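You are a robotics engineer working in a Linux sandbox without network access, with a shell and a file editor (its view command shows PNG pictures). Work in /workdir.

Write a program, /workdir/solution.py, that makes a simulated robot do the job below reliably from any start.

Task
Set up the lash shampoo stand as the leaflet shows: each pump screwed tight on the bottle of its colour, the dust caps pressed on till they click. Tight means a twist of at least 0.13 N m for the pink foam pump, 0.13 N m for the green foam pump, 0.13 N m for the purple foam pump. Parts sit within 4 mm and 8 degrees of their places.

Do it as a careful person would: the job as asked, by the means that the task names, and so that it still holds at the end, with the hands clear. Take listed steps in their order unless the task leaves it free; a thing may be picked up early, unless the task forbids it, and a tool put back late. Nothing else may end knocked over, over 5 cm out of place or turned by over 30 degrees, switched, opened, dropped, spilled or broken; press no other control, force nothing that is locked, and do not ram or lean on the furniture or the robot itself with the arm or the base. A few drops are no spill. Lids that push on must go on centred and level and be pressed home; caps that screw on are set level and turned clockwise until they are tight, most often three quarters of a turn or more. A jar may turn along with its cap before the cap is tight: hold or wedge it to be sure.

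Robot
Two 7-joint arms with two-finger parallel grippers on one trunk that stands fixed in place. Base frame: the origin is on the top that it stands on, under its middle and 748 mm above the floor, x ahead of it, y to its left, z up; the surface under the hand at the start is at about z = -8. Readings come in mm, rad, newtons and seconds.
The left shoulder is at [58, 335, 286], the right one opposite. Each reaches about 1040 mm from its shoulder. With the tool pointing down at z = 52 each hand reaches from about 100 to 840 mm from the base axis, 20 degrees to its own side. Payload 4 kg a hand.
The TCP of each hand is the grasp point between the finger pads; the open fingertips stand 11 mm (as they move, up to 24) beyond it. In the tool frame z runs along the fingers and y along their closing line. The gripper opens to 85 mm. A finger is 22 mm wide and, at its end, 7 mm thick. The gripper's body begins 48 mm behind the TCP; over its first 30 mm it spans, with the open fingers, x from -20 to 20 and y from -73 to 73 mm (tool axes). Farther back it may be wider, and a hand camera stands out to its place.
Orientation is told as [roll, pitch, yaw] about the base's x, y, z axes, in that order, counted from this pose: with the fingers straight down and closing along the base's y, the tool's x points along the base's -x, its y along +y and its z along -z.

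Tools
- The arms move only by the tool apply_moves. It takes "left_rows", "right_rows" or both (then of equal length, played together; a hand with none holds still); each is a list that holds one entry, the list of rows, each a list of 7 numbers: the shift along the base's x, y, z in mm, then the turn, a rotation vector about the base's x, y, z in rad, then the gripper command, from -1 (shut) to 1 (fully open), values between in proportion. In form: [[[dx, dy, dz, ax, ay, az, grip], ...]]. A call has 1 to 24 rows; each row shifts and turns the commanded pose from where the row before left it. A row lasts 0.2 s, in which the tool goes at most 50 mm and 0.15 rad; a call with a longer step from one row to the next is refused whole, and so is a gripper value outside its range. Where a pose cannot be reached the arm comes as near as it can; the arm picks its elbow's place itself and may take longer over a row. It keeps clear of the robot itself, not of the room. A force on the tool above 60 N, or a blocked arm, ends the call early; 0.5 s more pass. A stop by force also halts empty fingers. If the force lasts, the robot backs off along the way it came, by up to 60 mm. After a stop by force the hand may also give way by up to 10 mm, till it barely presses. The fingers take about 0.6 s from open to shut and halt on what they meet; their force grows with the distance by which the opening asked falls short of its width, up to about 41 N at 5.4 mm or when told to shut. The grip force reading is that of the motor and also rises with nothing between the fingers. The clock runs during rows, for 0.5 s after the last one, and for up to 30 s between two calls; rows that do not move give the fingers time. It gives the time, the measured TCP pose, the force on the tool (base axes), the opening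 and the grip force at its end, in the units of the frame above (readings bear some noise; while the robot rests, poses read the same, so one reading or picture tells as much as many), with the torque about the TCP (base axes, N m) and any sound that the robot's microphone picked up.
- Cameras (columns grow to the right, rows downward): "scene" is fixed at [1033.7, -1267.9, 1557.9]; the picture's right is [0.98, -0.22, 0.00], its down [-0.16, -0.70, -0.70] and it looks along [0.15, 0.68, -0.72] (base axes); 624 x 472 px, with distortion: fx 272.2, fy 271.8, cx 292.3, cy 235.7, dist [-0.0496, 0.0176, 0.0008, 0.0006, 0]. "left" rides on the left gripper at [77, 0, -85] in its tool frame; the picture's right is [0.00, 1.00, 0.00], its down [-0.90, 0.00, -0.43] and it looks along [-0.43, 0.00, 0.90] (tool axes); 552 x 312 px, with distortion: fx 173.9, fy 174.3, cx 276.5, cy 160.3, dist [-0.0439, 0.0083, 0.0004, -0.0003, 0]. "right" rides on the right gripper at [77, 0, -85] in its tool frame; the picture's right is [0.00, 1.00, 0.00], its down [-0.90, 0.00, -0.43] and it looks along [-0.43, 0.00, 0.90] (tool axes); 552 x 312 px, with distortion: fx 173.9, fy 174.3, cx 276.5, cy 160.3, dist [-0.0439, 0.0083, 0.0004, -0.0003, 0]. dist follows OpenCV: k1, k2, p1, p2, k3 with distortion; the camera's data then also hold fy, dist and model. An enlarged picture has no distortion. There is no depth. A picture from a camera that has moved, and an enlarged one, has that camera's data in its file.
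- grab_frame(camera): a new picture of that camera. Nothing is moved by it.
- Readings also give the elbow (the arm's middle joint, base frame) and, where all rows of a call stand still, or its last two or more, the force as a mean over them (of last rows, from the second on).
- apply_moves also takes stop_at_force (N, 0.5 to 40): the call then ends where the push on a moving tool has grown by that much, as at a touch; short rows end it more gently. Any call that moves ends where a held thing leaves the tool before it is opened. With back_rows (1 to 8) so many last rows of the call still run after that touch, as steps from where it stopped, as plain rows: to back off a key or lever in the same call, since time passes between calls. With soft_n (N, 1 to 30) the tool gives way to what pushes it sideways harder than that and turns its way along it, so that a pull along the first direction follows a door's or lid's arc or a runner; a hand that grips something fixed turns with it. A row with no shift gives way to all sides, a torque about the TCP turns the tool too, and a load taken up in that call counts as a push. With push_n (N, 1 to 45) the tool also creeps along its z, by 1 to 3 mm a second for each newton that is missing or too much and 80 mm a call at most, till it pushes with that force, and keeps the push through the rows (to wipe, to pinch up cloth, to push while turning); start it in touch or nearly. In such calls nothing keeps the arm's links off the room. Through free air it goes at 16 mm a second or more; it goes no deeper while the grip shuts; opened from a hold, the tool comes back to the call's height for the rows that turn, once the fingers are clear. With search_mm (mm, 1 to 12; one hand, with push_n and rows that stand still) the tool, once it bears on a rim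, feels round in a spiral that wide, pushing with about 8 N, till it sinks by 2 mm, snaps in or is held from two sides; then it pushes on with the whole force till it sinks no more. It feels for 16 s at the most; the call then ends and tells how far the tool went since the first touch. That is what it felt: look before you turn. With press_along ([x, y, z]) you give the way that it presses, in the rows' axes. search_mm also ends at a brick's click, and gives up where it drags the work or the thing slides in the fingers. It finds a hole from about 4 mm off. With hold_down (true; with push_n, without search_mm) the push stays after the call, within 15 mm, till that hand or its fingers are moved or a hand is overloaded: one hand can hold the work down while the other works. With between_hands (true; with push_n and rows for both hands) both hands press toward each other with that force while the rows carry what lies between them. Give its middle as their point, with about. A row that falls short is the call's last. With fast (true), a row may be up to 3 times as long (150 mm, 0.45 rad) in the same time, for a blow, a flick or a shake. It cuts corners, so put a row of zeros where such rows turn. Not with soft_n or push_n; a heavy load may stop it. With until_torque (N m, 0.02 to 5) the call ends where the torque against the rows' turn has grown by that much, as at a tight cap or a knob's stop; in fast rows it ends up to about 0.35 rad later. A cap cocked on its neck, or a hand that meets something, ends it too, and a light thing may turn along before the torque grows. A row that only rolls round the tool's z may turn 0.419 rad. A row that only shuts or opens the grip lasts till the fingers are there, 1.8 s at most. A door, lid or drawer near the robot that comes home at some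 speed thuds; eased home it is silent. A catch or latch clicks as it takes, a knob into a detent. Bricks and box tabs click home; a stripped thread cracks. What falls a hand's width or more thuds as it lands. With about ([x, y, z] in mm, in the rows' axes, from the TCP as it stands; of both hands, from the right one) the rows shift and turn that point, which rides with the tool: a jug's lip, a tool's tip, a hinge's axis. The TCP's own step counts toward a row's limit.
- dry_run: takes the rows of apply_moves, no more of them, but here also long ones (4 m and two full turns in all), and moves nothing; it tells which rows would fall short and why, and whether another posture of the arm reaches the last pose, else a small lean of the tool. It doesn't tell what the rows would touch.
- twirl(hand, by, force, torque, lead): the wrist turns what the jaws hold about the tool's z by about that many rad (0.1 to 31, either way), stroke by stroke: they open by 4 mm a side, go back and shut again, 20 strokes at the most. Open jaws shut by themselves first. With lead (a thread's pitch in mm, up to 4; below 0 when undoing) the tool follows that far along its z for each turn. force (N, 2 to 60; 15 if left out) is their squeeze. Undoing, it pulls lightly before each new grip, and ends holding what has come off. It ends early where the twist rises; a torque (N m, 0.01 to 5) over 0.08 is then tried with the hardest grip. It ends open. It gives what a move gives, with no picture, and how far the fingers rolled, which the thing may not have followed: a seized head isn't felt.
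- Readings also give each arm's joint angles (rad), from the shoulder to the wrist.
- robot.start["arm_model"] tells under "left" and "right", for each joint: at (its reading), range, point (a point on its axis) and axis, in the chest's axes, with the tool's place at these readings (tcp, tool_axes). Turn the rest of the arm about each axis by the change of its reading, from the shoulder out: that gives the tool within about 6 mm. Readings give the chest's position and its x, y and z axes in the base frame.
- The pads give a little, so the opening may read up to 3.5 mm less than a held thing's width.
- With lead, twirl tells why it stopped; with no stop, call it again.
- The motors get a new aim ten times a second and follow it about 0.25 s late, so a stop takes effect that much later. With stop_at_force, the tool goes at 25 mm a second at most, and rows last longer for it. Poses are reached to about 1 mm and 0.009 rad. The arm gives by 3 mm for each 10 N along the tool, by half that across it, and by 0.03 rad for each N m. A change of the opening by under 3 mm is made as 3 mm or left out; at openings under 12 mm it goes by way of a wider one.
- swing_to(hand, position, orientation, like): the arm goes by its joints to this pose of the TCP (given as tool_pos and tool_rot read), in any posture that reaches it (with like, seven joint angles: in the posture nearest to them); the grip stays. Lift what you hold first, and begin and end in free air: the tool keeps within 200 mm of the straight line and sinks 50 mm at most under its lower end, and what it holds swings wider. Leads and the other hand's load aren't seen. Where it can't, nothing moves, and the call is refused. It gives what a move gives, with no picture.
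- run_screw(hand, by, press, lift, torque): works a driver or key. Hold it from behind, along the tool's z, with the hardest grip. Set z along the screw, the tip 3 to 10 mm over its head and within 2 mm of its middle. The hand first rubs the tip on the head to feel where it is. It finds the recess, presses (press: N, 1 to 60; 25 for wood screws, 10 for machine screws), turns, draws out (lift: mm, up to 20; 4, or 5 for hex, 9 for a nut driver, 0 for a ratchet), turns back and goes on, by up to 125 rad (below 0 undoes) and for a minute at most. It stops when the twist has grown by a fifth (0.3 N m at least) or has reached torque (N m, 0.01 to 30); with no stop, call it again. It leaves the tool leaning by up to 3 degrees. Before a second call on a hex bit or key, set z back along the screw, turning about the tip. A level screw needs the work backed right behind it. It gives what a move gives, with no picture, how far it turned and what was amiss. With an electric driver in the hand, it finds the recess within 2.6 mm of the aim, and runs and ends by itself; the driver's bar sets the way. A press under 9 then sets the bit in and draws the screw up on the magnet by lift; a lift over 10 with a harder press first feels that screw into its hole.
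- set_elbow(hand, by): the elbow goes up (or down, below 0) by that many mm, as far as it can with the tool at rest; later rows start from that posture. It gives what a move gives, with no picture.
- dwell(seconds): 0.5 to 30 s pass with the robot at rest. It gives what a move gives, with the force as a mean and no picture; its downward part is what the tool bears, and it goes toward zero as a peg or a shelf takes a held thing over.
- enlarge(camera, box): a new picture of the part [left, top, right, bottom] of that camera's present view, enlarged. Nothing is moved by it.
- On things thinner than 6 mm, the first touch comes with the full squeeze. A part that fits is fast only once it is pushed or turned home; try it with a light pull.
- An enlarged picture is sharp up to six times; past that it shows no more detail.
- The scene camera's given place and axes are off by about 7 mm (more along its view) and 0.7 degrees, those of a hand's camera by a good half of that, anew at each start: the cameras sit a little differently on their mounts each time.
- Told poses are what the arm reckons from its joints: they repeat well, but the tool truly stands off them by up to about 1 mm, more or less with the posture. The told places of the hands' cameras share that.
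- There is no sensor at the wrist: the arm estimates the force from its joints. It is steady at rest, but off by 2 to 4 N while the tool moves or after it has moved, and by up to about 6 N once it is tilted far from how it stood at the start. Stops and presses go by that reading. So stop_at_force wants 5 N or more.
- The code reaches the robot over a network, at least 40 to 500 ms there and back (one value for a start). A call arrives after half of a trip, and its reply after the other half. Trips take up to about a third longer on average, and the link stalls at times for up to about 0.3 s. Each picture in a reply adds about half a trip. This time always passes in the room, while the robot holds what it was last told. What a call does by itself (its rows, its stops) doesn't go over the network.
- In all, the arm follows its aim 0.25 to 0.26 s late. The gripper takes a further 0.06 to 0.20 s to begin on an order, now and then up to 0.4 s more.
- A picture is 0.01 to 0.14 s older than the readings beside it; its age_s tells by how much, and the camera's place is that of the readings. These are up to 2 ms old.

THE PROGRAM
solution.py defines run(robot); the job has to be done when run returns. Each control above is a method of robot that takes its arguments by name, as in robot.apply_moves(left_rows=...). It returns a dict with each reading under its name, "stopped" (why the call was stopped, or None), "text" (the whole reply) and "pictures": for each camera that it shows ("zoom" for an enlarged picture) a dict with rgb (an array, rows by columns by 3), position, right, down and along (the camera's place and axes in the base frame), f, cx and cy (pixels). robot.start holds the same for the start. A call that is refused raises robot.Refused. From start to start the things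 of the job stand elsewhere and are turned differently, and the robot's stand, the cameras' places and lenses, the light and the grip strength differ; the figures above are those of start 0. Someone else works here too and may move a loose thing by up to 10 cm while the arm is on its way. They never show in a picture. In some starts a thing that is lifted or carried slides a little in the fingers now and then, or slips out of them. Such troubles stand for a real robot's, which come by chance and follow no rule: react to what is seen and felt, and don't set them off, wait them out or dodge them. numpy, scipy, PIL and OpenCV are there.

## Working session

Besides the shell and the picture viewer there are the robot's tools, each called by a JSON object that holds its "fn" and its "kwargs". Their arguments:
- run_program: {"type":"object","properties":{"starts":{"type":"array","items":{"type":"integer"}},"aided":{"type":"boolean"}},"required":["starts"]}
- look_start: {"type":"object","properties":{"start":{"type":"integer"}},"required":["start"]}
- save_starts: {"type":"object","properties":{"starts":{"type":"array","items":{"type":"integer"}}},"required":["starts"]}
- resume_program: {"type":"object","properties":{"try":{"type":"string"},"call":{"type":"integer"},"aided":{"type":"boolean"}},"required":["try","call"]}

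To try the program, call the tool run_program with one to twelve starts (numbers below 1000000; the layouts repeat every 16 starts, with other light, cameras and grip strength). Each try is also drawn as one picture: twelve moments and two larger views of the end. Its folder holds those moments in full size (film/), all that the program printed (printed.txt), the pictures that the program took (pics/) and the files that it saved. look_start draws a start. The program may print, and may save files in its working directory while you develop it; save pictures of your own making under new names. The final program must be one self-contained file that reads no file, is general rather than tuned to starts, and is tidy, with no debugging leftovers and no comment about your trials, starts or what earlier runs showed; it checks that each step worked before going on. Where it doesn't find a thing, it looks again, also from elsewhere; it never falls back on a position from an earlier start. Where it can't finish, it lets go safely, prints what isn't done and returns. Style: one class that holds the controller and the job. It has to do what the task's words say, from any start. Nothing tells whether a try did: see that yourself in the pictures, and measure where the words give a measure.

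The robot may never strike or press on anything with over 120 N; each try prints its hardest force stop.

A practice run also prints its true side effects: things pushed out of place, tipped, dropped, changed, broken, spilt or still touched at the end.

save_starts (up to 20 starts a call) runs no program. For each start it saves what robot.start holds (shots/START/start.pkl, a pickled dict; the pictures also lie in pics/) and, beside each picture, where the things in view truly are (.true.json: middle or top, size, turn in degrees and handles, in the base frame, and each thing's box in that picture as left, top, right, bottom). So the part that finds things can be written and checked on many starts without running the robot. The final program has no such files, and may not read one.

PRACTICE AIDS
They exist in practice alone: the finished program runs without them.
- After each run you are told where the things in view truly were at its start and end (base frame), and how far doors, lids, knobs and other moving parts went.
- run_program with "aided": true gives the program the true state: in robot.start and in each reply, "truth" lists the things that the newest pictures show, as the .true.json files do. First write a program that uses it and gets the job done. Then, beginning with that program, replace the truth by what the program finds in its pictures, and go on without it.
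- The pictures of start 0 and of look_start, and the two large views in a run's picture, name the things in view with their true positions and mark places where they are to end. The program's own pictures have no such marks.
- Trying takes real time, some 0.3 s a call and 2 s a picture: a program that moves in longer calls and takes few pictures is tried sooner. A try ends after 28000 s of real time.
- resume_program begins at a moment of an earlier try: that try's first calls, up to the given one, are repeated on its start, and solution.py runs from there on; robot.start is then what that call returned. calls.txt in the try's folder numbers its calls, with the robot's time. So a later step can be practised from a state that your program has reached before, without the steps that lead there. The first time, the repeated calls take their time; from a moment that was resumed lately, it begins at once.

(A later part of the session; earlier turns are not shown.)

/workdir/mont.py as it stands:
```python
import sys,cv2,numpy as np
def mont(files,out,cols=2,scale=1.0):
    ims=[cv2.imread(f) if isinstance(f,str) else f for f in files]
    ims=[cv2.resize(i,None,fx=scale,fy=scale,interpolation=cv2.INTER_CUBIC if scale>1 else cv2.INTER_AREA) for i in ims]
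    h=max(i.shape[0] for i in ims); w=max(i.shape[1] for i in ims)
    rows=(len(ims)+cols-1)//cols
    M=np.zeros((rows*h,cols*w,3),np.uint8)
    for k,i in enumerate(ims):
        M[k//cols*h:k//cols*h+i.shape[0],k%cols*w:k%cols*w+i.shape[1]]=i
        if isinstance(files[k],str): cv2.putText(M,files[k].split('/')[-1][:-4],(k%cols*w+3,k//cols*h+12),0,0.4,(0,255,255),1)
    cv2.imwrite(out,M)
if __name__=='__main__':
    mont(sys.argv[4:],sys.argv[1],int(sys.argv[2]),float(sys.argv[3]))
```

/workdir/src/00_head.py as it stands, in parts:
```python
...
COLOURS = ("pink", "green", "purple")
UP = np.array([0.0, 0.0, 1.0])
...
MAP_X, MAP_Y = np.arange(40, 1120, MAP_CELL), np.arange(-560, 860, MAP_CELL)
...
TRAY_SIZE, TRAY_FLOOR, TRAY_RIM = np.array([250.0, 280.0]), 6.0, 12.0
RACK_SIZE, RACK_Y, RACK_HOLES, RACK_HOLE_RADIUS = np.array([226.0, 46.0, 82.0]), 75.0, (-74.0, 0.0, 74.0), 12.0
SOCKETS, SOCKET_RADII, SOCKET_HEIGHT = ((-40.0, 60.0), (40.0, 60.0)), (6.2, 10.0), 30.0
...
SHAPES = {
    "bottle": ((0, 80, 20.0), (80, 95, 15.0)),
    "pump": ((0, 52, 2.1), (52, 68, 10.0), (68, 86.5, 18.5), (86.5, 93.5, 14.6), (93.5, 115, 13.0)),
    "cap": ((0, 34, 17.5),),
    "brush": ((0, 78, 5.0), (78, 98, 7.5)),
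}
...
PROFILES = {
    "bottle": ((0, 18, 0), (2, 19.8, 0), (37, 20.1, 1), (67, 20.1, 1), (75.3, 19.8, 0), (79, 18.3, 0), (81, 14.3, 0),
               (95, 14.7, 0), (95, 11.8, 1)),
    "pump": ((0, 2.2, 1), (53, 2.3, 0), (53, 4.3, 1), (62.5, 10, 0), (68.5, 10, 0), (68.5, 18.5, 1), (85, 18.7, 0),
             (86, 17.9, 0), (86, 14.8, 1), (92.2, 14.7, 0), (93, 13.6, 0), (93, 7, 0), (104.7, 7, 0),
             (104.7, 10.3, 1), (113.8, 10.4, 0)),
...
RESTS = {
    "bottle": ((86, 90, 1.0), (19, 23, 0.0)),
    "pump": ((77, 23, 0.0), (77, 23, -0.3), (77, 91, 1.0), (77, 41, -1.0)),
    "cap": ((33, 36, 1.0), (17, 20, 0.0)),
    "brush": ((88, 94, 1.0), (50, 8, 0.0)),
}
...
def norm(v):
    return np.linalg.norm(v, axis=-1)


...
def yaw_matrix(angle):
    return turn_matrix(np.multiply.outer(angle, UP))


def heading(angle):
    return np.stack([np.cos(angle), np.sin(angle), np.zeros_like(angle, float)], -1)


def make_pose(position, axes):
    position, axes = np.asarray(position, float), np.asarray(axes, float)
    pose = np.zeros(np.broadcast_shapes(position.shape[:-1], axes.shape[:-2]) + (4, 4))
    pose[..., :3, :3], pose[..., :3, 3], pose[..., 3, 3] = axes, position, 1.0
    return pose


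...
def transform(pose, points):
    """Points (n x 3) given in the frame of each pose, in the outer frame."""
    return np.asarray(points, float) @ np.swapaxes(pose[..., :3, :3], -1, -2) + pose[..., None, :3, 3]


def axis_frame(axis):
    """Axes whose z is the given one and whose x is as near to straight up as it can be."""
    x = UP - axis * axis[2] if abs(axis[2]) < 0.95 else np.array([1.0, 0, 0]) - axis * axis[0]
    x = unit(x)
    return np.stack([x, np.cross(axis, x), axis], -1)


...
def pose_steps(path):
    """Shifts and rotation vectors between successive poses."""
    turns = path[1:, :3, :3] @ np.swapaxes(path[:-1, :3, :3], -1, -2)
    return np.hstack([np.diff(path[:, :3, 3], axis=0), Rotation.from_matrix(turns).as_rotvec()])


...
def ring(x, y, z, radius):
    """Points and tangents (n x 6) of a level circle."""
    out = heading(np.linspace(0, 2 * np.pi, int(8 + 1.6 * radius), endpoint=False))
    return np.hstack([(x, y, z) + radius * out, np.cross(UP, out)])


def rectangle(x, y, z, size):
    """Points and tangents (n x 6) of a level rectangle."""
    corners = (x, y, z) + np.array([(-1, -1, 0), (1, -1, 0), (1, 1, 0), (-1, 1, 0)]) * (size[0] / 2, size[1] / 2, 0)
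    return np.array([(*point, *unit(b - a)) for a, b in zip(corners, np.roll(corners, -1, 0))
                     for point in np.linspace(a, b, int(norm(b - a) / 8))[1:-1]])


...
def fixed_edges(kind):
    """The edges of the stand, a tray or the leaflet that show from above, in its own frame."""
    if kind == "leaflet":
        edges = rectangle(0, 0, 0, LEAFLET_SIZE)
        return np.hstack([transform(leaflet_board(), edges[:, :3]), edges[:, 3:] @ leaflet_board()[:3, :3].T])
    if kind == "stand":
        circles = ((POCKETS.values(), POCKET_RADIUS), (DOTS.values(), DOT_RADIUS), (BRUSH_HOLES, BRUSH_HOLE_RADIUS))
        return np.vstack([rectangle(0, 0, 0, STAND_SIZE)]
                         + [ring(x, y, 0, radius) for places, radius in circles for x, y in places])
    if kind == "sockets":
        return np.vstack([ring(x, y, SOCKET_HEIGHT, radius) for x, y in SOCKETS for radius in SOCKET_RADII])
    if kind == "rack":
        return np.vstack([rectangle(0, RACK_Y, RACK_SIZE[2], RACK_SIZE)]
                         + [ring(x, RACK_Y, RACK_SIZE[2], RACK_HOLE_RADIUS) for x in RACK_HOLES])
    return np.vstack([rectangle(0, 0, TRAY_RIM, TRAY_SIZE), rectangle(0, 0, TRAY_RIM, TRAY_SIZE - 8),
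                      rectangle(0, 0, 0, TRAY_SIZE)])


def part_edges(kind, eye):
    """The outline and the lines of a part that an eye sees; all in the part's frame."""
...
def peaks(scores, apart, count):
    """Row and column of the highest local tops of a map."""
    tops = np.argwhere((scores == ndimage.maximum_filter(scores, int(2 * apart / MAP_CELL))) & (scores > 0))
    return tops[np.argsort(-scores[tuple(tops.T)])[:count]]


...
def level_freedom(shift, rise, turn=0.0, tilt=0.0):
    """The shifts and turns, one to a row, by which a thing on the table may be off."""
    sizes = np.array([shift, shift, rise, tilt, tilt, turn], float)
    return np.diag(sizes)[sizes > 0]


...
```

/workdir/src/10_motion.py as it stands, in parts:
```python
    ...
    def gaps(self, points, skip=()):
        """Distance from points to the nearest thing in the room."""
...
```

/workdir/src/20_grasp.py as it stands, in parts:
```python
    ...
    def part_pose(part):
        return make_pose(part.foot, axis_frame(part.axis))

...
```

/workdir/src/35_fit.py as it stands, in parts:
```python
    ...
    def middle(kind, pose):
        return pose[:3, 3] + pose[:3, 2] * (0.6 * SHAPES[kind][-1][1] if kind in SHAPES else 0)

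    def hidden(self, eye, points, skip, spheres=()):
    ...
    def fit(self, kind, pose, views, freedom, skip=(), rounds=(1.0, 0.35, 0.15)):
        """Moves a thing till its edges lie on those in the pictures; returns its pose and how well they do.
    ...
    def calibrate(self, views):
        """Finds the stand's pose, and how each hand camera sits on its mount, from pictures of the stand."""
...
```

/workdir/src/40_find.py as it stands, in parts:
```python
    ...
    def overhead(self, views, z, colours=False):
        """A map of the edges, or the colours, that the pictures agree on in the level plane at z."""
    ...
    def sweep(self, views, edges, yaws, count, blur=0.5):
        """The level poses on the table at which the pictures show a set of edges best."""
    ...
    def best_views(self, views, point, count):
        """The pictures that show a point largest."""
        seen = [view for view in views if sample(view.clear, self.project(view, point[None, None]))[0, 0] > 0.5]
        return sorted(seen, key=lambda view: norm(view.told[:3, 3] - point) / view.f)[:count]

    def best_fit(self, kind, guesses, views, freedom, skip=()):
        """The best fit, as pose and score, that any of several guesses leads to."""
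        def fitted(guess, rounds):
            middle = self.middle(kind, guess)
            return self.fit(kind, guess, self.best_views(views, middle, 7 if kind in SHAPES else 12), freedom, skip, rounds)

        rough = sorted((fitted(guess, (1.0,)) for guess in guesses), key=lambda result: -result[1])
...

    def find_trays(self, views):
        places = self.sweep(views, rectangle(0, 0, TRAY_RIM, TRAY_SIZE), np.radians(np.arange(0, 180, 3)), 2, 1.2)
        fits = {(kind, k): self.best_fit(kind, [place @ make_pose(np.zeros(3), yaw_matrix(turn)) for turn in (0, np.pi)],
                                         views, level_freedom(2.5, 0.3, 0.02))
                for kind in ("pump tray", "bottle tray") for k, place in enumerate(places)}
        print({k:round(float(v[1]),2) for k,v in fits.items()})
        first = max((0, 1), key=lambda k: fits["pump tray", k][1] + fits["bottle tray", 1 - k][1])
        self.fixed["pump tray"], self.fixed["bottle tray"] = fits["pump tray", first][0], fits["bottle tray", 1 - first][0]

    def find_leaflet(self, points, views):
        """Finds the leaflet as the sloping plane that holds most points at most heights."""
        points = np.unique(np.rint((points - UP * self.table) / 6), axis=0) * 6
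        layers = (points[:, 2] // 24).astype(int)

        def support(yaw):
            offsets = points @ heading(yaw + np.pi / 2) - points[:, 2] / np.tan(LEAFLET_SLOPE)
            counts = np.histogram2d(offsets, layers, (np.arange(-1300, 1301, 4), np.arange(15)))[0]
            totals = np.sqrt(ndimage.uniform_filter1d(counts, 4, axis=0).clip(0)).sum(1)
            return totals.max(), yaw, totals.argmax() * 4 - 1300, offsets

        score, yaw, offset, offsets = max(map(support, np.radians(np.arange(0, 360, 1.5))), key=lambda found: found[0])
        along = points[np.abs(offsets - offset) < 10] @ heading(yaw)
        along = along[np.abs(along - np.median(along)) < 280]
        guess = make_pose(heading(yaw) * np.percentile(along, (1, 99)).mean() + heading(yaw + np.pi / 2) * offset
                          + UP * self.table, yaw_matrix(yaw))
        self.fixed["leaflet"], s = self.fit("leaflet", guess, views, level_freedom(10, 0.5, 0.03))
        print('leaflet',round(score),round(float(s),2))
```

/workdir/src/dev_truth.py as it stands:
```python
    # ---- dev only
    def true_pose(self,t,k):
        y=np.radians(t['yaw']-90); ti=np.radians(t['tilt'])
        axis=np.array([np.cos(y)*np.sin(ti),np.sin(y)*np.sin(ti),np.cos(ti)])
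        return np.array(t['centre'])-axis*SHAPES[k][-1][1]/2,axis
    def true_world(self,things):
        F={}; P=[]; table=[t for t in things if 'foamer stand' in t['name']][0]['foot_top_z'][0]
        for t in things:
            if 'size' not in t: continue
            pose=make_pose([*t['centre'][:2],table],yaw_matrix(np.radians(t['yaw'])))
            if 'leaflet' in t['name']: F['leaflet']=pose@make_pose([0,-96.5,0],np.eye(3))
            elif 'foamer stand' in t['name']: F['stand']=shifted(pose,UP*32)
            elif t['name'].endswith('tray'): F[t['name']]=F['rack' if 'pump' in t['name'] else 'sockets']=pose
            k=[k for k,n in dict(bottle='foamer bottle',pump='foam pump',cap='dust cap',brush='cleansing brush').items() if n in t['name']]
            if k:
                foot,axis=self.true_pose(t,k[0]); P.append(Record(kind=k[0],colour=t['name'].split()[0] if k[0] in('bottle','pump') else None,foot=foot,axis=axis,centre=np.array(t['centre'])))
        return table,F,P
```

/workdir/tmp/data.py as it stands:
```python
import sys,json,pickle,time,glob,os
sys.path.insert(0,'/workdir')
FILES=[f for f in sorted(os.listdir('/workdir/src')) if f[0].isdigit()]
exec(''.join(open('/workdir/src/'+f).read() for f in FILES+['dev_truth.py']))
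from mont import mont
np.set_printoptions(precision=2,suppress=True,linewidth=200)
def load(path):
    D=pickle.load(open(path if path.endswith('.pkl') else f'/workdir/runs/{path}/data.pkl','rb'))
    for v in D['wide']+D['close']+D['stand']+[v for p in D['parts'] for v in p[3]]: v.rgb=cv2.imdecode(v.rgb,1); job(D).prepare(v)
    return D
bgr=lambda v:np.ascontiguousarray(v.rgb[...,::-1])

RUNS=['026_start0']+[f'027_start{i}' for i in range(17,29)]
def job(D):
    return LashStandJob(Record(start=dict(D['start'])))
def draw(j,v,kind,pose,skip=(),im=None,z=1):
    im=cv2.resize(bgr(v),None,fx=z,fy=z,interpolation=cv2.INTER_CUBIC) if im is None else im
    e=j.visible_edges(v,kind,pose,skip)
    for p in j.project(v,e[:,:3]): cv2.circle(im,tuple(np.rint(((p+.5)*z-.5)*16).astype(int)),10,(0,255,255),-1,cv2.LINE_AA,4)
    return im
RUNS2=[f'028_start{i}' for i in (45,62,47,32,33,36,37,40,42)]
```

View /workdir/tmp/m.png

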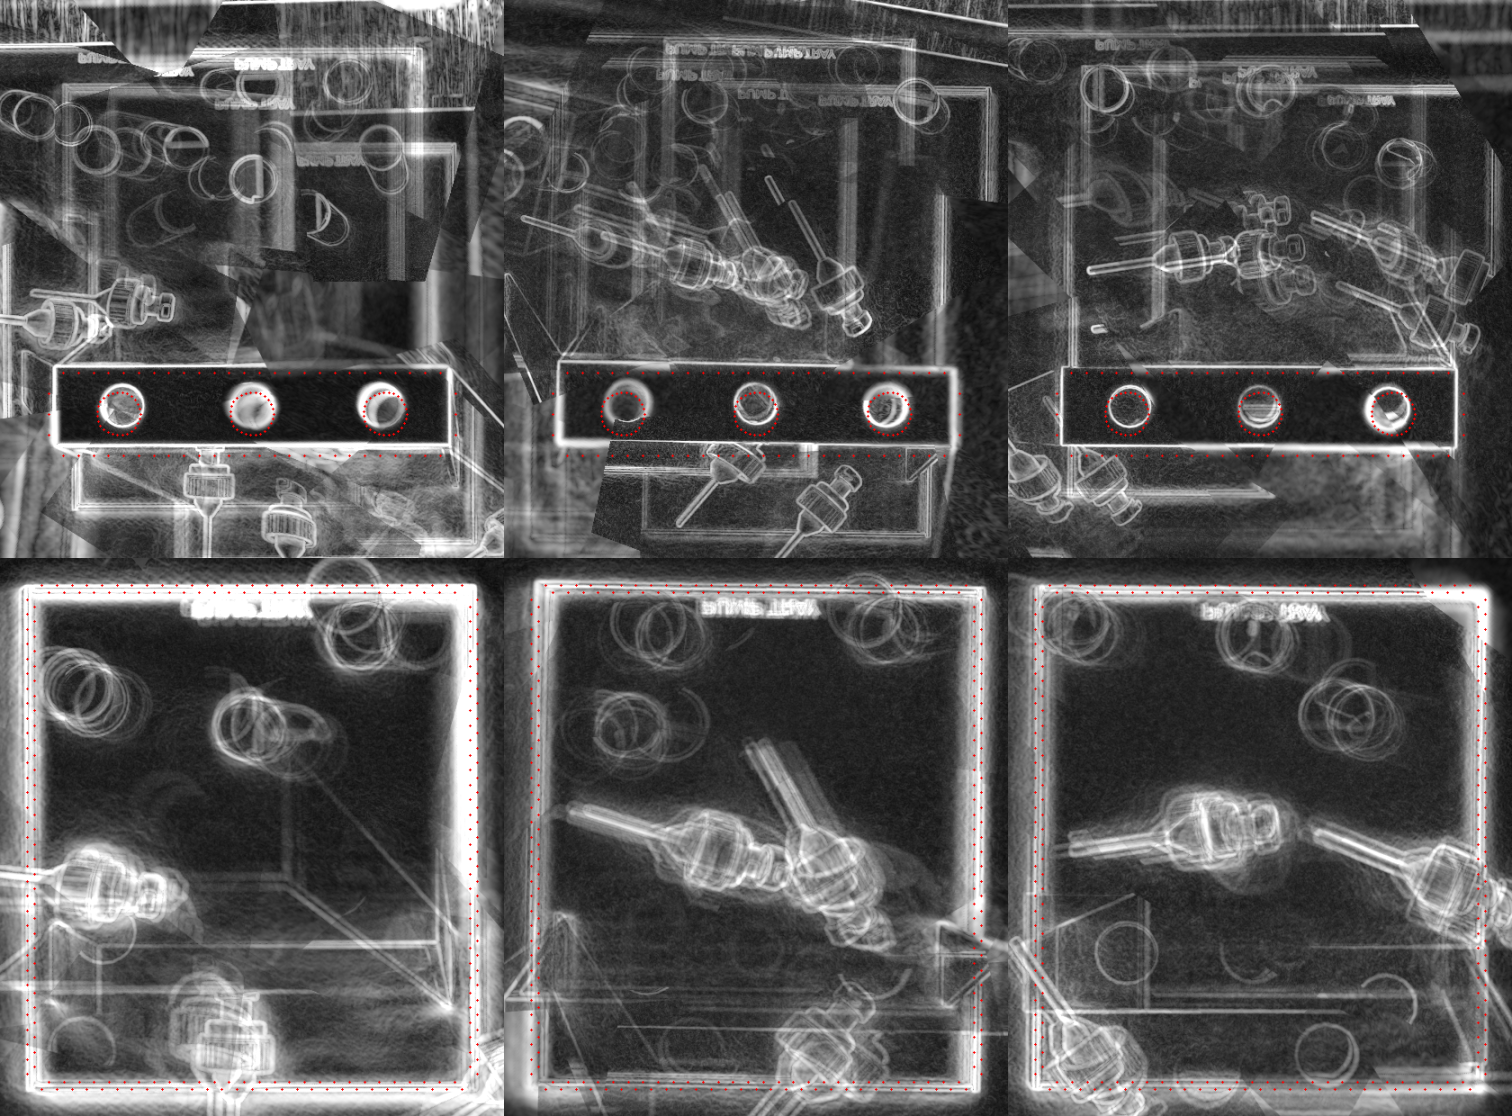

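```bash
cd /workdir && python3 - <<'E'
s=open('src/00_head.py').read()
s=s.replace("np.array([226.0, 46.0, 82.0]), 75.0, (-74.0, 0.0, 74.0), 12.0","np.array([220.0, 44.0, 82.0]), 70.0, (-72.0, 0.0, 72.0), 11.5")
s=s.replace("TRAY_SIZE - 8)","TRAY_SIZE - 6)")
open('src/00_head.py','w').write(s)
s=open('src/40_find.py').read()
a=s.index('    def find_trays'); b=s.index('    def find_leaflet')
s=s[:a]+'''    def find_trays(self, views):
        """Finds the two trays, and the rack and the brush sockets on them."""
        places = self.sweep(views, rectangle(0, 0, TRAY_RIM, TRAY_SIZE), np.radians(np.arange(0, 180, 3)), 4, 1.2)
        fits = [self.best_fit("tray", [place], views, level_freedom(3, 0, 0.025)) for place in places]
        trays = []
        for pose, _ in sorted(fits, key=lambda result: -result[1]):
            if len(trays) < 2 and all(norm(pose[:3, 3] - other[:3, 3]) > TRAY_SIZE[0] - 10 for other in trays):
                trays.append(pose)
        print('trays',[round(float(f[1]),2) for f in fits])
        for kind, name in (("rack", "pump tray"), ("sockets", "bottle tray")):
            guesses = [tray @ make_pose(np.zeros(3), yaw_matrix(turn)) for tray in trays for turn in (0, np.pi)]
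            print(kind,[round(float(self.best_fit(kind,[g],views,level_freedom(1.5,0,.005))[1]),2) for g in guesses])
            if guesses:
                self.fixed[kind] = self.best_fit(kind, guesses, views, level_freedom(1.5, 0, 0.005))[0]
                trays.sort(key=lambda tray: norm(tray[:3, 3] - self.fixed[kind][:3, 3]))
                self.fixed[name] = trays.pop(0)

'''+s[b:]
s+='''    def spots(self, part, views, rest):
        """Points at which the pictures hint at a part that rests in a certain way, with a heading if they tell one."""
        station, height, rise = rest
        if part.colour:
            layer = self.overhead(views, self.table + height, colours=True)[..., COLOURS.index(part.colour)]
            layer = cv2.GaussianBlur(layer, (0, 0), 3) - 1.6 * cv2.GaussianBlur(layer, (0, 0), 25) - 0.04
            return [(np.array([MAP_X[column], MAP_Y[row], self.table + height]), None) for row, column in peaks(layer, 25, 6)]
        if rise > 0:
            edges = ring(0, 0, height, np.interp(station, *np.array(PROFILES[part.kind]).T[:2]))
            return [(pose[:3, 3] + UP * height, None) for pose in self.sweep(views, edges, [0.0], 30)]
        edges = part_edges(part.kind, np.array([400.0, 0.0, station]))[:, [2, 1, 0, 5, 4, 3]]
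        edges = edges * (1, 1, 0, 1, 1, 0) + (-station, 0, height, 0, 0, 0)
        return [(pose[:3, 3] + UP * height, np.arctan2(pose[1, 0], pose[0, 0]))
                for pose in self.sweep(views, edges, np.radians(np.arange(0, 360, 7.5)), 30)]

    def looseness(self, pose, size):
        """The shifts and turns by which a part that rests on the table may be off."""
        if abs(pose[2, 2]) > 0.95:
            return level_freedom(size, 0.6 * size)
        return np.vstack([level_freedom(size, 0.6 * size), np.hstack([np.zeros((2, 3)), pose[:3, :2].T * 0.03 * size])])

    def search(self, part, views, rests):
        """Poses, with scores and the best first, at which the pictures may show a part."""
        found = []
        for rest in rests:
            station, _, rise = rest
            spots = [spot for spot in self.spots(part, views, rest) if self.gaps(spot[0], [part]) > 2]
            for point, yaw in spots[:4 if part.colour else 12]:
                yaws = [0.0] if abs(rise) == 1 else np.radians(np.arange(0, 360, 24)) if yaw is None else (yaw, yaw + np.pi)
                axes = heading(np.array(yaws)) * np.sqrt(1 - rise ** 2) + UP * rise
                guesses = [make_pose(point - station * axis, axis_frame(axis)) for axis in axes]
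                found.append(self.best_fit(part.kind, guesses, views, lambda pose: self.looseness(pose, 4), [part]))
        return sorted(found, key=lambda result: -result[1])

'''
s=s.replace('''            middle = self.middle(kind, guess)
            return self.fit(kind, guess, self.best_views(views, middle, 7 if kind in SHAPES else 12), freedom, skip, rounds)
''','''            chosen = self.best_views(views, self.middle(kind, guess), 6 if kind in SHAPES else 12)
            return self.fit(kind, guess, chosen, freedom(guess) if callable(freedom) else freedom, skip, rounds)
''')
open('src/40_find.py','w').write(s)
s=open('src/35_fit.py').read()
s=s.replace('''        return pose[:3, 3] + pose[:3, 2] * (0.6 * SHAPES[kind][-1][1] if kind in SHAPES else 0)
''','''        return transform(pose, [UP * 0.6 * SHAPES[kind][-1][1] if kind in SHAPES else fixed_edges(kind)[:, :3].mean(0)])[0]
''')
open('src/35_fit.py','w').write(s)
E
cat > tmp/t_find.py <<'E'
exec(open('/workdir/tmp/data.py').read())
def err(j,F): return {k:(pose_steps(np.array([F[k],p]))[0][[0,1,5]]*(1,1,57.3)).round(1) for k,p in j.fixed.items()}
for r in (RUNS2+RUNS)[int(sys.argv[1]):int(sys.argv[2])]:
    D=load(r); j=job(D); tb,F,P=j.true_world(D['truth']); W=D['wide']; t=time.time(); print(r)
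    j.fixed['stand']=F['stand']; j.calibrate(D['stand']+j.best_views(D['close'],F['stand'][:3,3],16)); j.fixed['leaflet']=F['leaflet']
    j.find_trays(D['close']); e=err(j,F); print('  ',e['rack'],e['sockets'],e['pump tray'],e['bottle tray'],'%.0fs'%(time.time()-t))
    for kind,cols in(('bottle',COLOURS),('pump',COLOURS),('brush',[None]),('cap',[None])):
        for col in cols:
            t=time.time(); p=Record(kind=kind,colour=col,foot=None,axis=None); R=j.search(p,D['close'],RESTS[kind][:2 if kind=='pump' else 1])
            T=np.array([q.centre for q in P if q.kind==kind and q.colour==col]); L=SHAPES[kind][-1][1]
            print('  ',kind,col,'%.0fs'%(time.time()-t),' '.join('%.2f(%.1f)'%(s,norm(T-q[:3,3]-q[:3,2]*L/2).min()) for q,s in R[:5]))
            for q,s in R[:1 if col else len(T)]: j.parts.append(Record(kind=kind,colour=col,foot=q[:3,3],axis=q[:3,2]))
E
export OMP_NUM_THREADS=1; (python3 tmp/t_find.py 0 4 > tmp/a.txt &  python3 tmp/t_find.py 4 8 > tmp/b.txt; wait); cat tmp/a.txt tmp/b.txt
```

```text
028_start45
trays [0.08, 0.11, 0.09, 0.07]
rack [0.52, 0.01, 0.01, 0.02]
sockets [0.17, 0.0]
   [-0.7  0.9 -0.3] [-0.5  0.5 -0.4] [-1.4  0.7 -0.2] [-0.   1.3 -0.4] 5s
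   bottle pink 1s 0.36(1.4) 0.03(511.6) 0.03(974.2) 0.02(855.0)
   bottle green 1s 0.35(0.7) 0.07(305.0) 0.03(643.2) 0.00(476.8)
   bottle purple 1s 0.32(1.7) 0.04(402.2) 0.02(798.1) 0.01(724.9)
   pump pink 6s 0.42(1.5) 0.42(1.5) 0.05(483.9) 0.05(495.4) 0.05(519.0)
   pump green 5s 0.49(1.4) 0.49(1.3) 0.08(351.2) 0.02(367.4) 0.01(442.4)
   pump purple 5s 0.28(1.4) 0.28(1.4) 0.08(502.0) 0.05(499.1) 0.01(595.7)
   brush None 1s 0.46(0.9) 0.41(0.8) 0.06(541.3) 0.06(152.7) 0.06(705.6)
   cap None 1s 0.39(0.5) 0.39(0.6) 0.33(0.6) 0.16(185.9) 0.15(155.2)
028_start62
trays [0.09, 0.11, 0.09, 0.06]
rack [0.35, 0.02, 0.01, 0.02]
sockets [0.14, 0.0]
   [ 1.1 -0.2  0.1] [-0.1 -0.2 -0.2] [ 1.  -0.3  0.2] [-0.9  1.5 -0.3] 6s
   bottle pink 1s 0.34(1.0) 0.04(537.9) 0.03(838.8) 0.02(996.8)
   bottle green 1s 0.30(1.5) 0.07(206.6) 0.03(603.6) 0.01(97.6)
   bottle purple 1s 0.32(0.9) 0.05(353.0) 0.03(858.0)
   pump pink 7s 0.43(1.4) 0.43(1.5) 0.05(445.9) 0.05(419.7) 0.05(549.5)
   pump green 4s 0.37(2.2) 0.37(2.2) 0.10(450.5) 0.10(455.4) 0.01(464.9)
   pump purple 4s 0.38(1.8) 0.38(1.8) 0.19(538.2) 0.14(551.6)
   brush None 1s 0.41(0.8) 0.41(1.3) 0.11(659.1) 0.08(181.4) 0.06(172.4)
   cap None 1s 0.34(1.0) 0.29(1.3) 0.25(1.3) 0.18(238.9) 0.14(241.7)
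028_start47
trays [0.08, 0.09, 0.06, 0.04]
rack [0.02, 0.02, 0.41, 0.03]
sockets [0.06, 0.01]
   [1.1 0.4 0.3] [ 0.1 -0.3 -0.3] [-2.9  0.1 -0.1] [-3.  -1.5 -0.5] 5s
   bottle pink 1s 0.42(0.8) 0.07(640.1) 0.04(793.8) 0.03(595.3)
   bottle green 1s 0.32(0.9) 0.04(43.7) 0.03(66.0) 0.03(644.1)
   bottle purple 1s 0.36(0.5) 0.03(522.9) 0.03(427.7) 0.00(488.8)
   pump pink 4s 0.33(2.7) 0.32(2.7) 0.15(341.8) 0.08(367.5) 0.08(347.5)
   pump green 6s 0.37(1.3) 0.37(1.4) 0.14(435.8) 0.11(773.6) 0.10(774.0)
   pump purple 5s 0.34(1.2) 0.14(246.9) 0.12(5.4) 0.08(539.1) 0.08(529.9)
   brush None 1s 0.49(0.8) 0.43(0.4) 0.09(799.6) 0.08(533.1) 0.07(664.5)
   cap None 1s 0.30(0.7) 0.27(1.2) 0.24(2.7) 0.16(171.9) 0.15(203.8)
028_start32
trays [0.11, 0.07, 0.04, 0.09]
rack [0.41, 0.0, 0.03, 0.01]
sockets [0.0, 0.01]
   [ 0.1 -0.3  0.5] [ -92.1 -172.8  -90.8] [-0.4 -0.5  0.6] [ -96.6 -175.4   89.5] 5s
   bottle pink 1s 0.37(1.1) 0.04(785.2) 0.01(829.5) 0.01(659.5)
   bottle green 1s 0.34(1.0) 0.06(383.7) 0.05(420.1) 0.03(659.4)
   bottle purple 1s 0.37(1.3) 0.05(289.5) 0.03(532.8) 0.01(510.4)
   pump pink 7s 0.37(2.1) 0.37(2.1) 0.11(630.3) 0.08(673.0) 0.05(473.1)
   pump green 5s 0.42(0.8) 0.41(0.7) 0.14(375.8) 0.13(521.1) 0.06(365.4)
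   pump purple 4s 0.33(1.4) 0.33(1.3) 0.11(329.2) 0.11(404.8) 0.08(403.1)
   brush None 1s 0.37(0.9) 0.30(0.6) 0.08(204.9) 0.07(272.0) 0.07(690.1)
   cap None 1s 0.34(0.4) 0.34(0.4) 0.30(0.6) 0.16(162.7) 0.14(220.0)
028_start33
trays [0.07, 0.11, 0.05, 0.08]
rack [0.35, 0.02, 0.02, 0.02]
sockets [0.02, 0.0]
   [0.7 0.4 0.4] [-108.3 -165.1    2.3] [0.7 1.4 0.5] [-113.1 -167.3    2.6] 5s
   bottle pink 1s 0.35(2.9) 0.04(1133.3) 0.03(780.2) 0.01(885.0)
   bottle green 1s 0.29(1.9) 0.07(416.9) 0.02(707.8) 0.01(659.1)
   bottle purple 1s 0.25(1.8) 0.08(391.8) 0.04(473.6) 0.02(439.7)
   pump pink 7s 0.26(2.7) 0.26(2.7) 0.05(444.5) 0.05(451.8) 0.05(427.0)
   pump green 5s 0.37(2.0) 0.27(1.7) 0.26(2.8) 0.26(3.2) 0.09(469.2)
   pump purple 5s 0.29(1.9) 0.29(1.9) 0.09(327.4) 0.07(322.6) 0.01(435.8)
   brush None 1s 0.35(0.7) 0.33(1.1) 0.11(87.5) 0.10(153.9) 0.08(160.2)
   cap None 1s 0.31(0.9) 0.27(1.3) 0.16(260.7) 0.15(156.0) 0.15(226.8)
028_start36
trays [0.09, 0.1, 0.07, 0.04]
rack [0.52, 0.01, 0.01, 0.02]
sockets [0.14, 0.01]
   [ 1.2 -0.2  0.3] [-0.2 -0.7 -0.2] [ 3.  -0.5  0.1] [-0.7 -1.4 -0.5] 5s
   bottle pink 1s 0.44(1.0) 0.05(818.8) 0.02(492.3) 0.02(760.8)
   bottle green 1s 0.30(1.1) 0.03(397.9) 0.02(521.4) 0.02(689.5)
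   bottle purple 1s 0.35(0.6) 0.05(635.8) 0.04(534.8) 0.02(520.1)
   pump pink 6s 0.40(1.7) 0.39(1.8) 0.16(438.3) 0.09(535.8) 0.09(449.8)
   pump green 5s 0.39(1.5) 0.39(1.5) 0.13(377.9) 0.11(497.0) 0.10(362.9)
   pump purple 6s 0.40(0.7) 0.35(2.7) 0.08(172.9) 0.07(649.7) 0.06(654.4)
   brush None 1s 0.48(0.7) 0.41(0.9) 0.10(649.8) 0.05(321.8) 0.03(384.7)
   cap None 1s 0.33(1.5) 0.33(1.3) 0.29(1.1) 0.16(308.2) 0.15(366.4)
028_start37
trays [0.08, 0.05, 0.05, 0.03]
rack [0.46, 0.02, 0.02, 0.04]
sockets [0.0, -0.0]
   [-0.3 -0.6  0.6] [ 46.4 -14.2   0.1] [ 0.1 -1.1  0.7] [40.  -4.9  0.5] 4s
   bottle pink 1s 0.39(1.7) 0.06(794.9) 0.04(493.4) 0.03(655.6)
   bottle green 1s 0.35(1.4) 0.04(711.7) 0.01(99.7) 0.00(488.2)
   bottle purple 1s 0.32(1.7) 0.03(420.8) 0.03(743.9) 0.02(85.2)
   pump pink 6s 0.36(0.7) 0.36(0.7) 0.09(513.1) 0.08(484.4) 0.08(461.0)
   pump green 4s 0.35(0.6) 0.35(0.7) 0.20(483.6) 0.18(475.8)
   pump purple 4s 0.29(0.5) 0.29(0.5) 0.10(1175.3) 0.10(383.0) 0.09(1204.6)
   brush None 1s 0.36(0.9) 0.36(0.6) 0.09(630.0) 0.09(577.0) 0.09(558.5)
   cap None 1s 0.31(1.4) 0.27(2.0) 0.27(1.2) 0.16(245.9) 0.15(307.8)
028_start40
trays [0.12, 0.12, 0.06, 0.06]
rack [0.44, 0.02, 0.02, 0.01]
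sockets [0.13, -0.0]
   [-0.5  1.1  0.6] [-0.2  0.5  0.6] [-1.   1.1  0.8] [-1.  -0.4  0.5] 5s
   bottle pink 1s 0.41(1.2) 0.05(592.9) 0.05(618.7) 0.02(980.6)
   bottle green 1s 0.33(0.6) 0.06(331.9) 0.03(645.6) 0.00(304.0)
   bottle purple 1s 0.32(1.9) 0.07(484.3) 0.06(671.2) 0.04(629.1)
   pump pink 7s 0.37(1.3) 0.14(2.7) 0.05(425.9) 0.05(541.4) 0.04(525.4)
   pump green 4s 0.45(1.3) 0.44(0.8) 0.15(495.4) 0.14(498.8) 0.10(369.1)
   pump purple 5s 0.34(1.6) 0.34(1.5) 0.22(474.6) 0.10(553.0) 0.06(481.7)
   brush None 1s 0.50(0.7) 0.43(0.9) 0.07(260.9) 0.07(373.6) 0.06(560.4)
   cap None 1s 0.42(1.0) 0.33(2.0) 0.28(2.2) 0.17(168.7) 0.16(193.7)
```

```bash
cd /workdir && cat > tmp/t_x.py <<'E'
exec(open('/workdir/tmp/data.py').read())
ims=[]
for r in RUNS2[3:8]:
    D=load(r); j=job(D); tb,F,P=j.true_world(D['truth']); j.fixed=dict(F); j.calibrate(D['stand']+j.best_views(D['close'],F['stand'][:3,3],16))
    print(r)
    for z,bl in((12,1.2),(6,1.2),(6,2),(12,2.5)):
        S=j.sweep(D['close'],rectangle(0,0,z,TRAY_SIZE),np.radians(np.arange(0,180,3)),3,bl)
        print('  ',z,bl,[round(min(norm(s[:3,3]-F[k][:3,3]) for k in('pump tray','bottle tray'))) for s in S])
    if r[-2:] in('33','37'):
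        ims.append(np.uint8(np.clip(np.dstack([norm(j.overhead(D['close'],j.table+12))]*3)*500,0,255)))
    if r[-2:]=='33':
        for p in P:
            if p.kind=='cap':
                V=j.best_views(D['close'],p.centre,6); q,s=j.fit('cap',j.part_pose(p),V,level_freedom(2,1)); print(p.centre,s,len(V))
                if s<.26: ims+=[draw(j,v,'cap',q) for v in V[:4]]
mont(ims,'/workdir/tmp/m.png',3,.9)
E
python3 tmp/t_x.py
```

```text
028_start32
   12 1.2 [3, 5, 541]
   6 1.2 [7, 6, 28]
   6 2 [5, 4, 56]
   12 2.5 [5, 5, 54]
028_start33
   12 1.2 [1, 3, 40]
   6 1.2 [2, 43, 4]
   6 2 [2, 3, 43]
   12 2.5 [2, 3, 40]
[674. 140.  18.] 0.19713034615963465 6
[720.  98.  18.] 0.2740142813915635 6
[816. 165.  18.] 0.31576337386518777 6
028_start36
   12 1.2 [7, 2, 56]
   6 1.2 [7, 183, 53]
   6 2 [5, 3, 53]
   12 2.5 [5, 5, 56]
028_start37
   12 1.2 [4, 7, 39]
   6 1.2 [5, 1, 43]
   6 2 [1, 3, 43]
   12 2.5 [4, 3, 39]
028_start40
   12 1.2 [1, 4, 40]
   6 1.2 [1, 4, 40]
   6 2 [1, 4, 41]
   12 2.5 [1, 5, 40]
```

View /workdir/tmp/m.png

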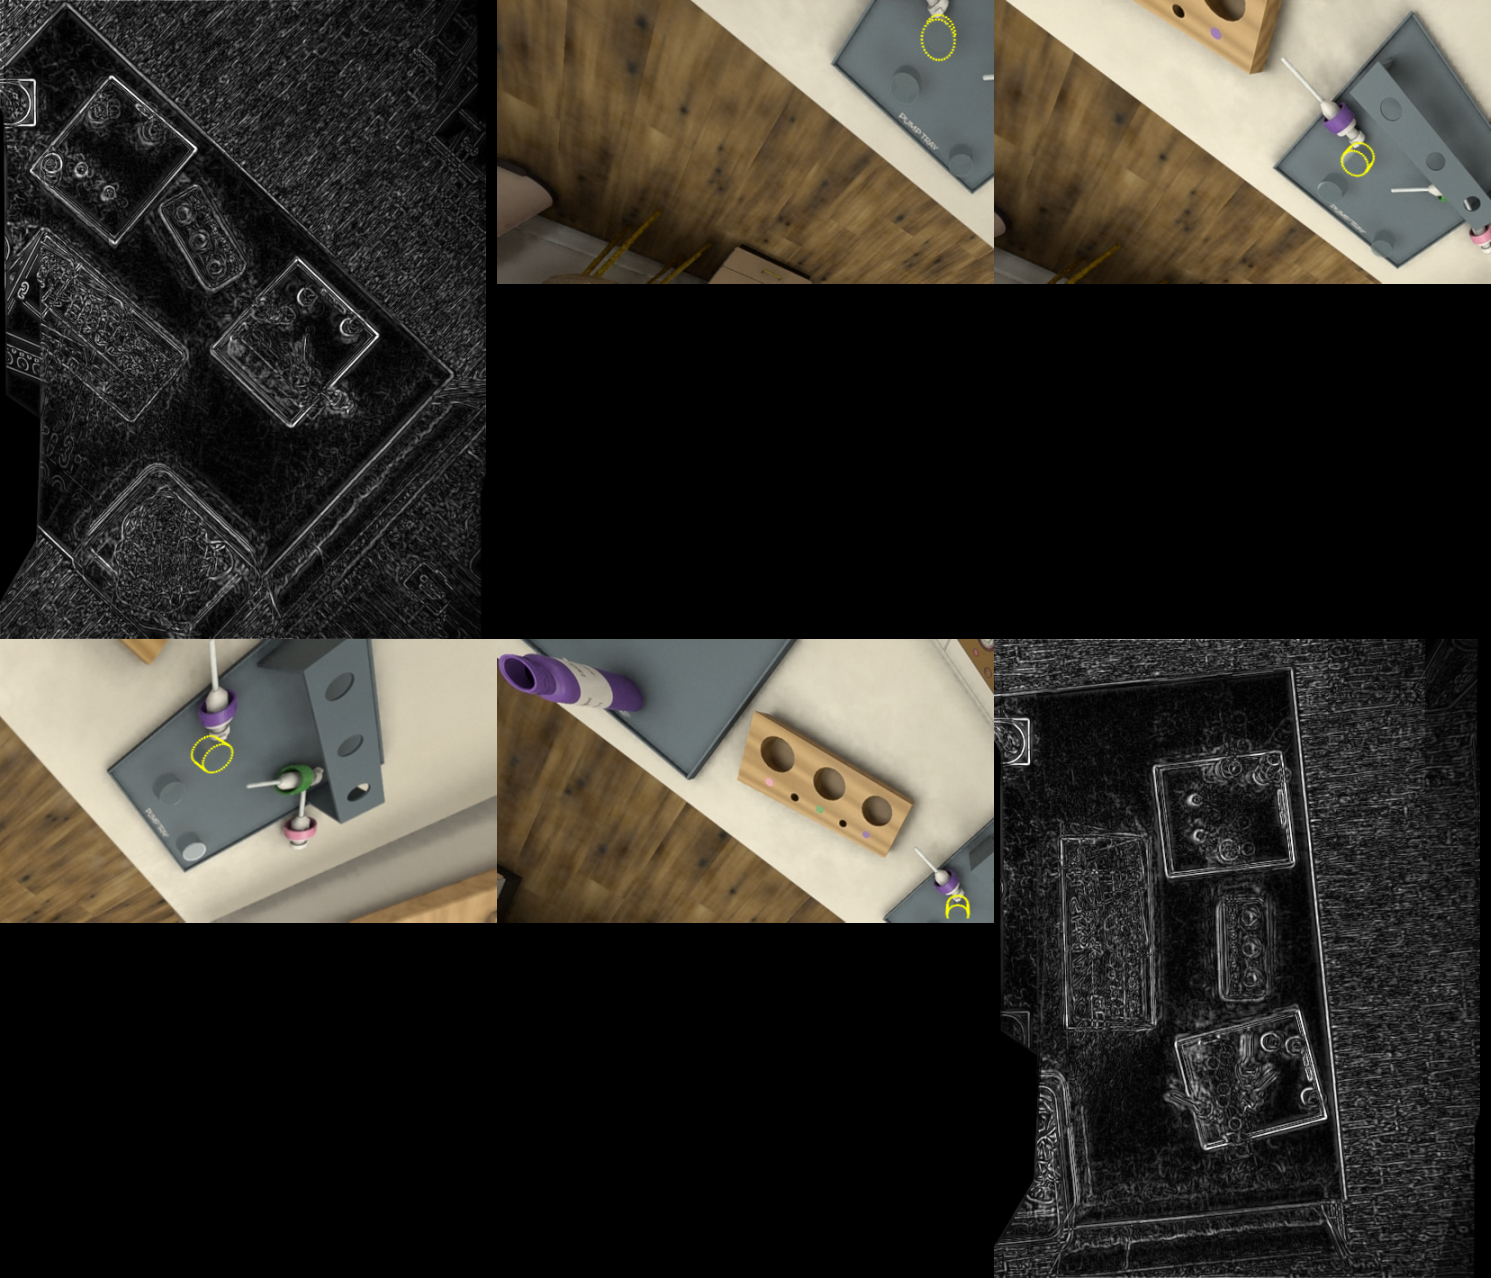

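```bash
cd /workdir && python3 - <<'E'
import pickle
D=pickle.load(open('shots/'+sorted(__import__('os').listdir('shots'))[0]+'/start.pkl','rb'))
m=D['arm_model']['left']; print(m.keys() if isinstance(m,dict) else m)
for k,v in m.items(): print(k,v)
E
grep -h -i -o "heard[^\"]\{0,60\}\|stopped[^\"]\{0,120\}" runs/0[012]*/printed.txt | sed 's/[0-9.]\+/N/g' | cut -c1-130 | sort | uniq -c | sort -rn | head -20
```

```text
dict_keys(['at', 'range', 'point', 'axis', 'slides', 'tcp', 'tool_axes'])
at [-0.48346, 0.59027, -1.06168, 1.44391, 0.51574, 1.40726, 2.55307]
range [[-3.05433, 3.05433], [-2.19911, 2.19911], [-3.05433, 3.05433], [0.03491, 2.53073], [-3.05433, 3.05433], [-2.04204, 2.04204], [-3.05433, 3.05433]]
point [[60.0, 330.0, -128.3], [57.5, 334.8, 0.0], [158.2, 394.8, 174.8], [259.2, 444.4, 352.7], [427.6, 325.4, 321.7], [514.4, 267.2, 304.3], [514.3, 267.3, 136.8]]
axis [[0.0, 0.0, -1.0], [-0.4649, 0.8854, 0.0], [0.4927, 0.2587, 0.8308], [0.4158, 0.7687, -0.486], [0.8206, -0.5474, -0.1639], [0.555, 0.8318, 0.0007], [-0.0005, 0.0012, -1.0]]
slides [False, False, False, False, False, False, False]
tcp [514.2, 267.4, -5.2]
tool_axes [[-1.0, -0.0001, 0.0005], [-0.0001, 1.0, 0.0012], [-0.0005, 0.0012, -1.0]]
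     10 stopped in row N (right hand): the force on the tool changed by as much as was asked; the commanded pose now lies on the row's 
      2 stopped on its way: {selfNstate['stopped']}
      2 stopped on its way: stopped in row N (left hand): the held thing left the tool; the commanded pose is now the measured one
      1 stopped': None, 'text': 'left hand would fall short: row N (row N: joint N at its end (N is at the shoulder); short by N mm
      1 stopped': None, 'text': 'every row is in reach', 'every row is in reach': '', 'truth': [{'name': 'foamer stand', 'centre': [N
      1 stopped', 'text', 't', 'left_tool_pos', 'left_tool_rot', 'left_contact_force', 'left_moment', 'left_opening', 'left_grasp_force
      1 stopped in row N (right hand): the force on the tool passed its limit at N N (the readings are from after the stop) (hand on t
      1 stopped in row N (right hand): it sank and bears again, or is held from two sides; the commanded pose is now the measured one']
      1 stopped in row N (right hand): it sank and bears again, or is held from two sides; the commanded pose is now the measured one
      1 stopped in row N (left hand): the torque grew by the amount asked; the commanded pose is now the measured one']
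      1 stopped in row N (left hand): the force on the tool changed by as much as was asked; the commanded pose now lies on the row's l
      1 heard: snap', 
```

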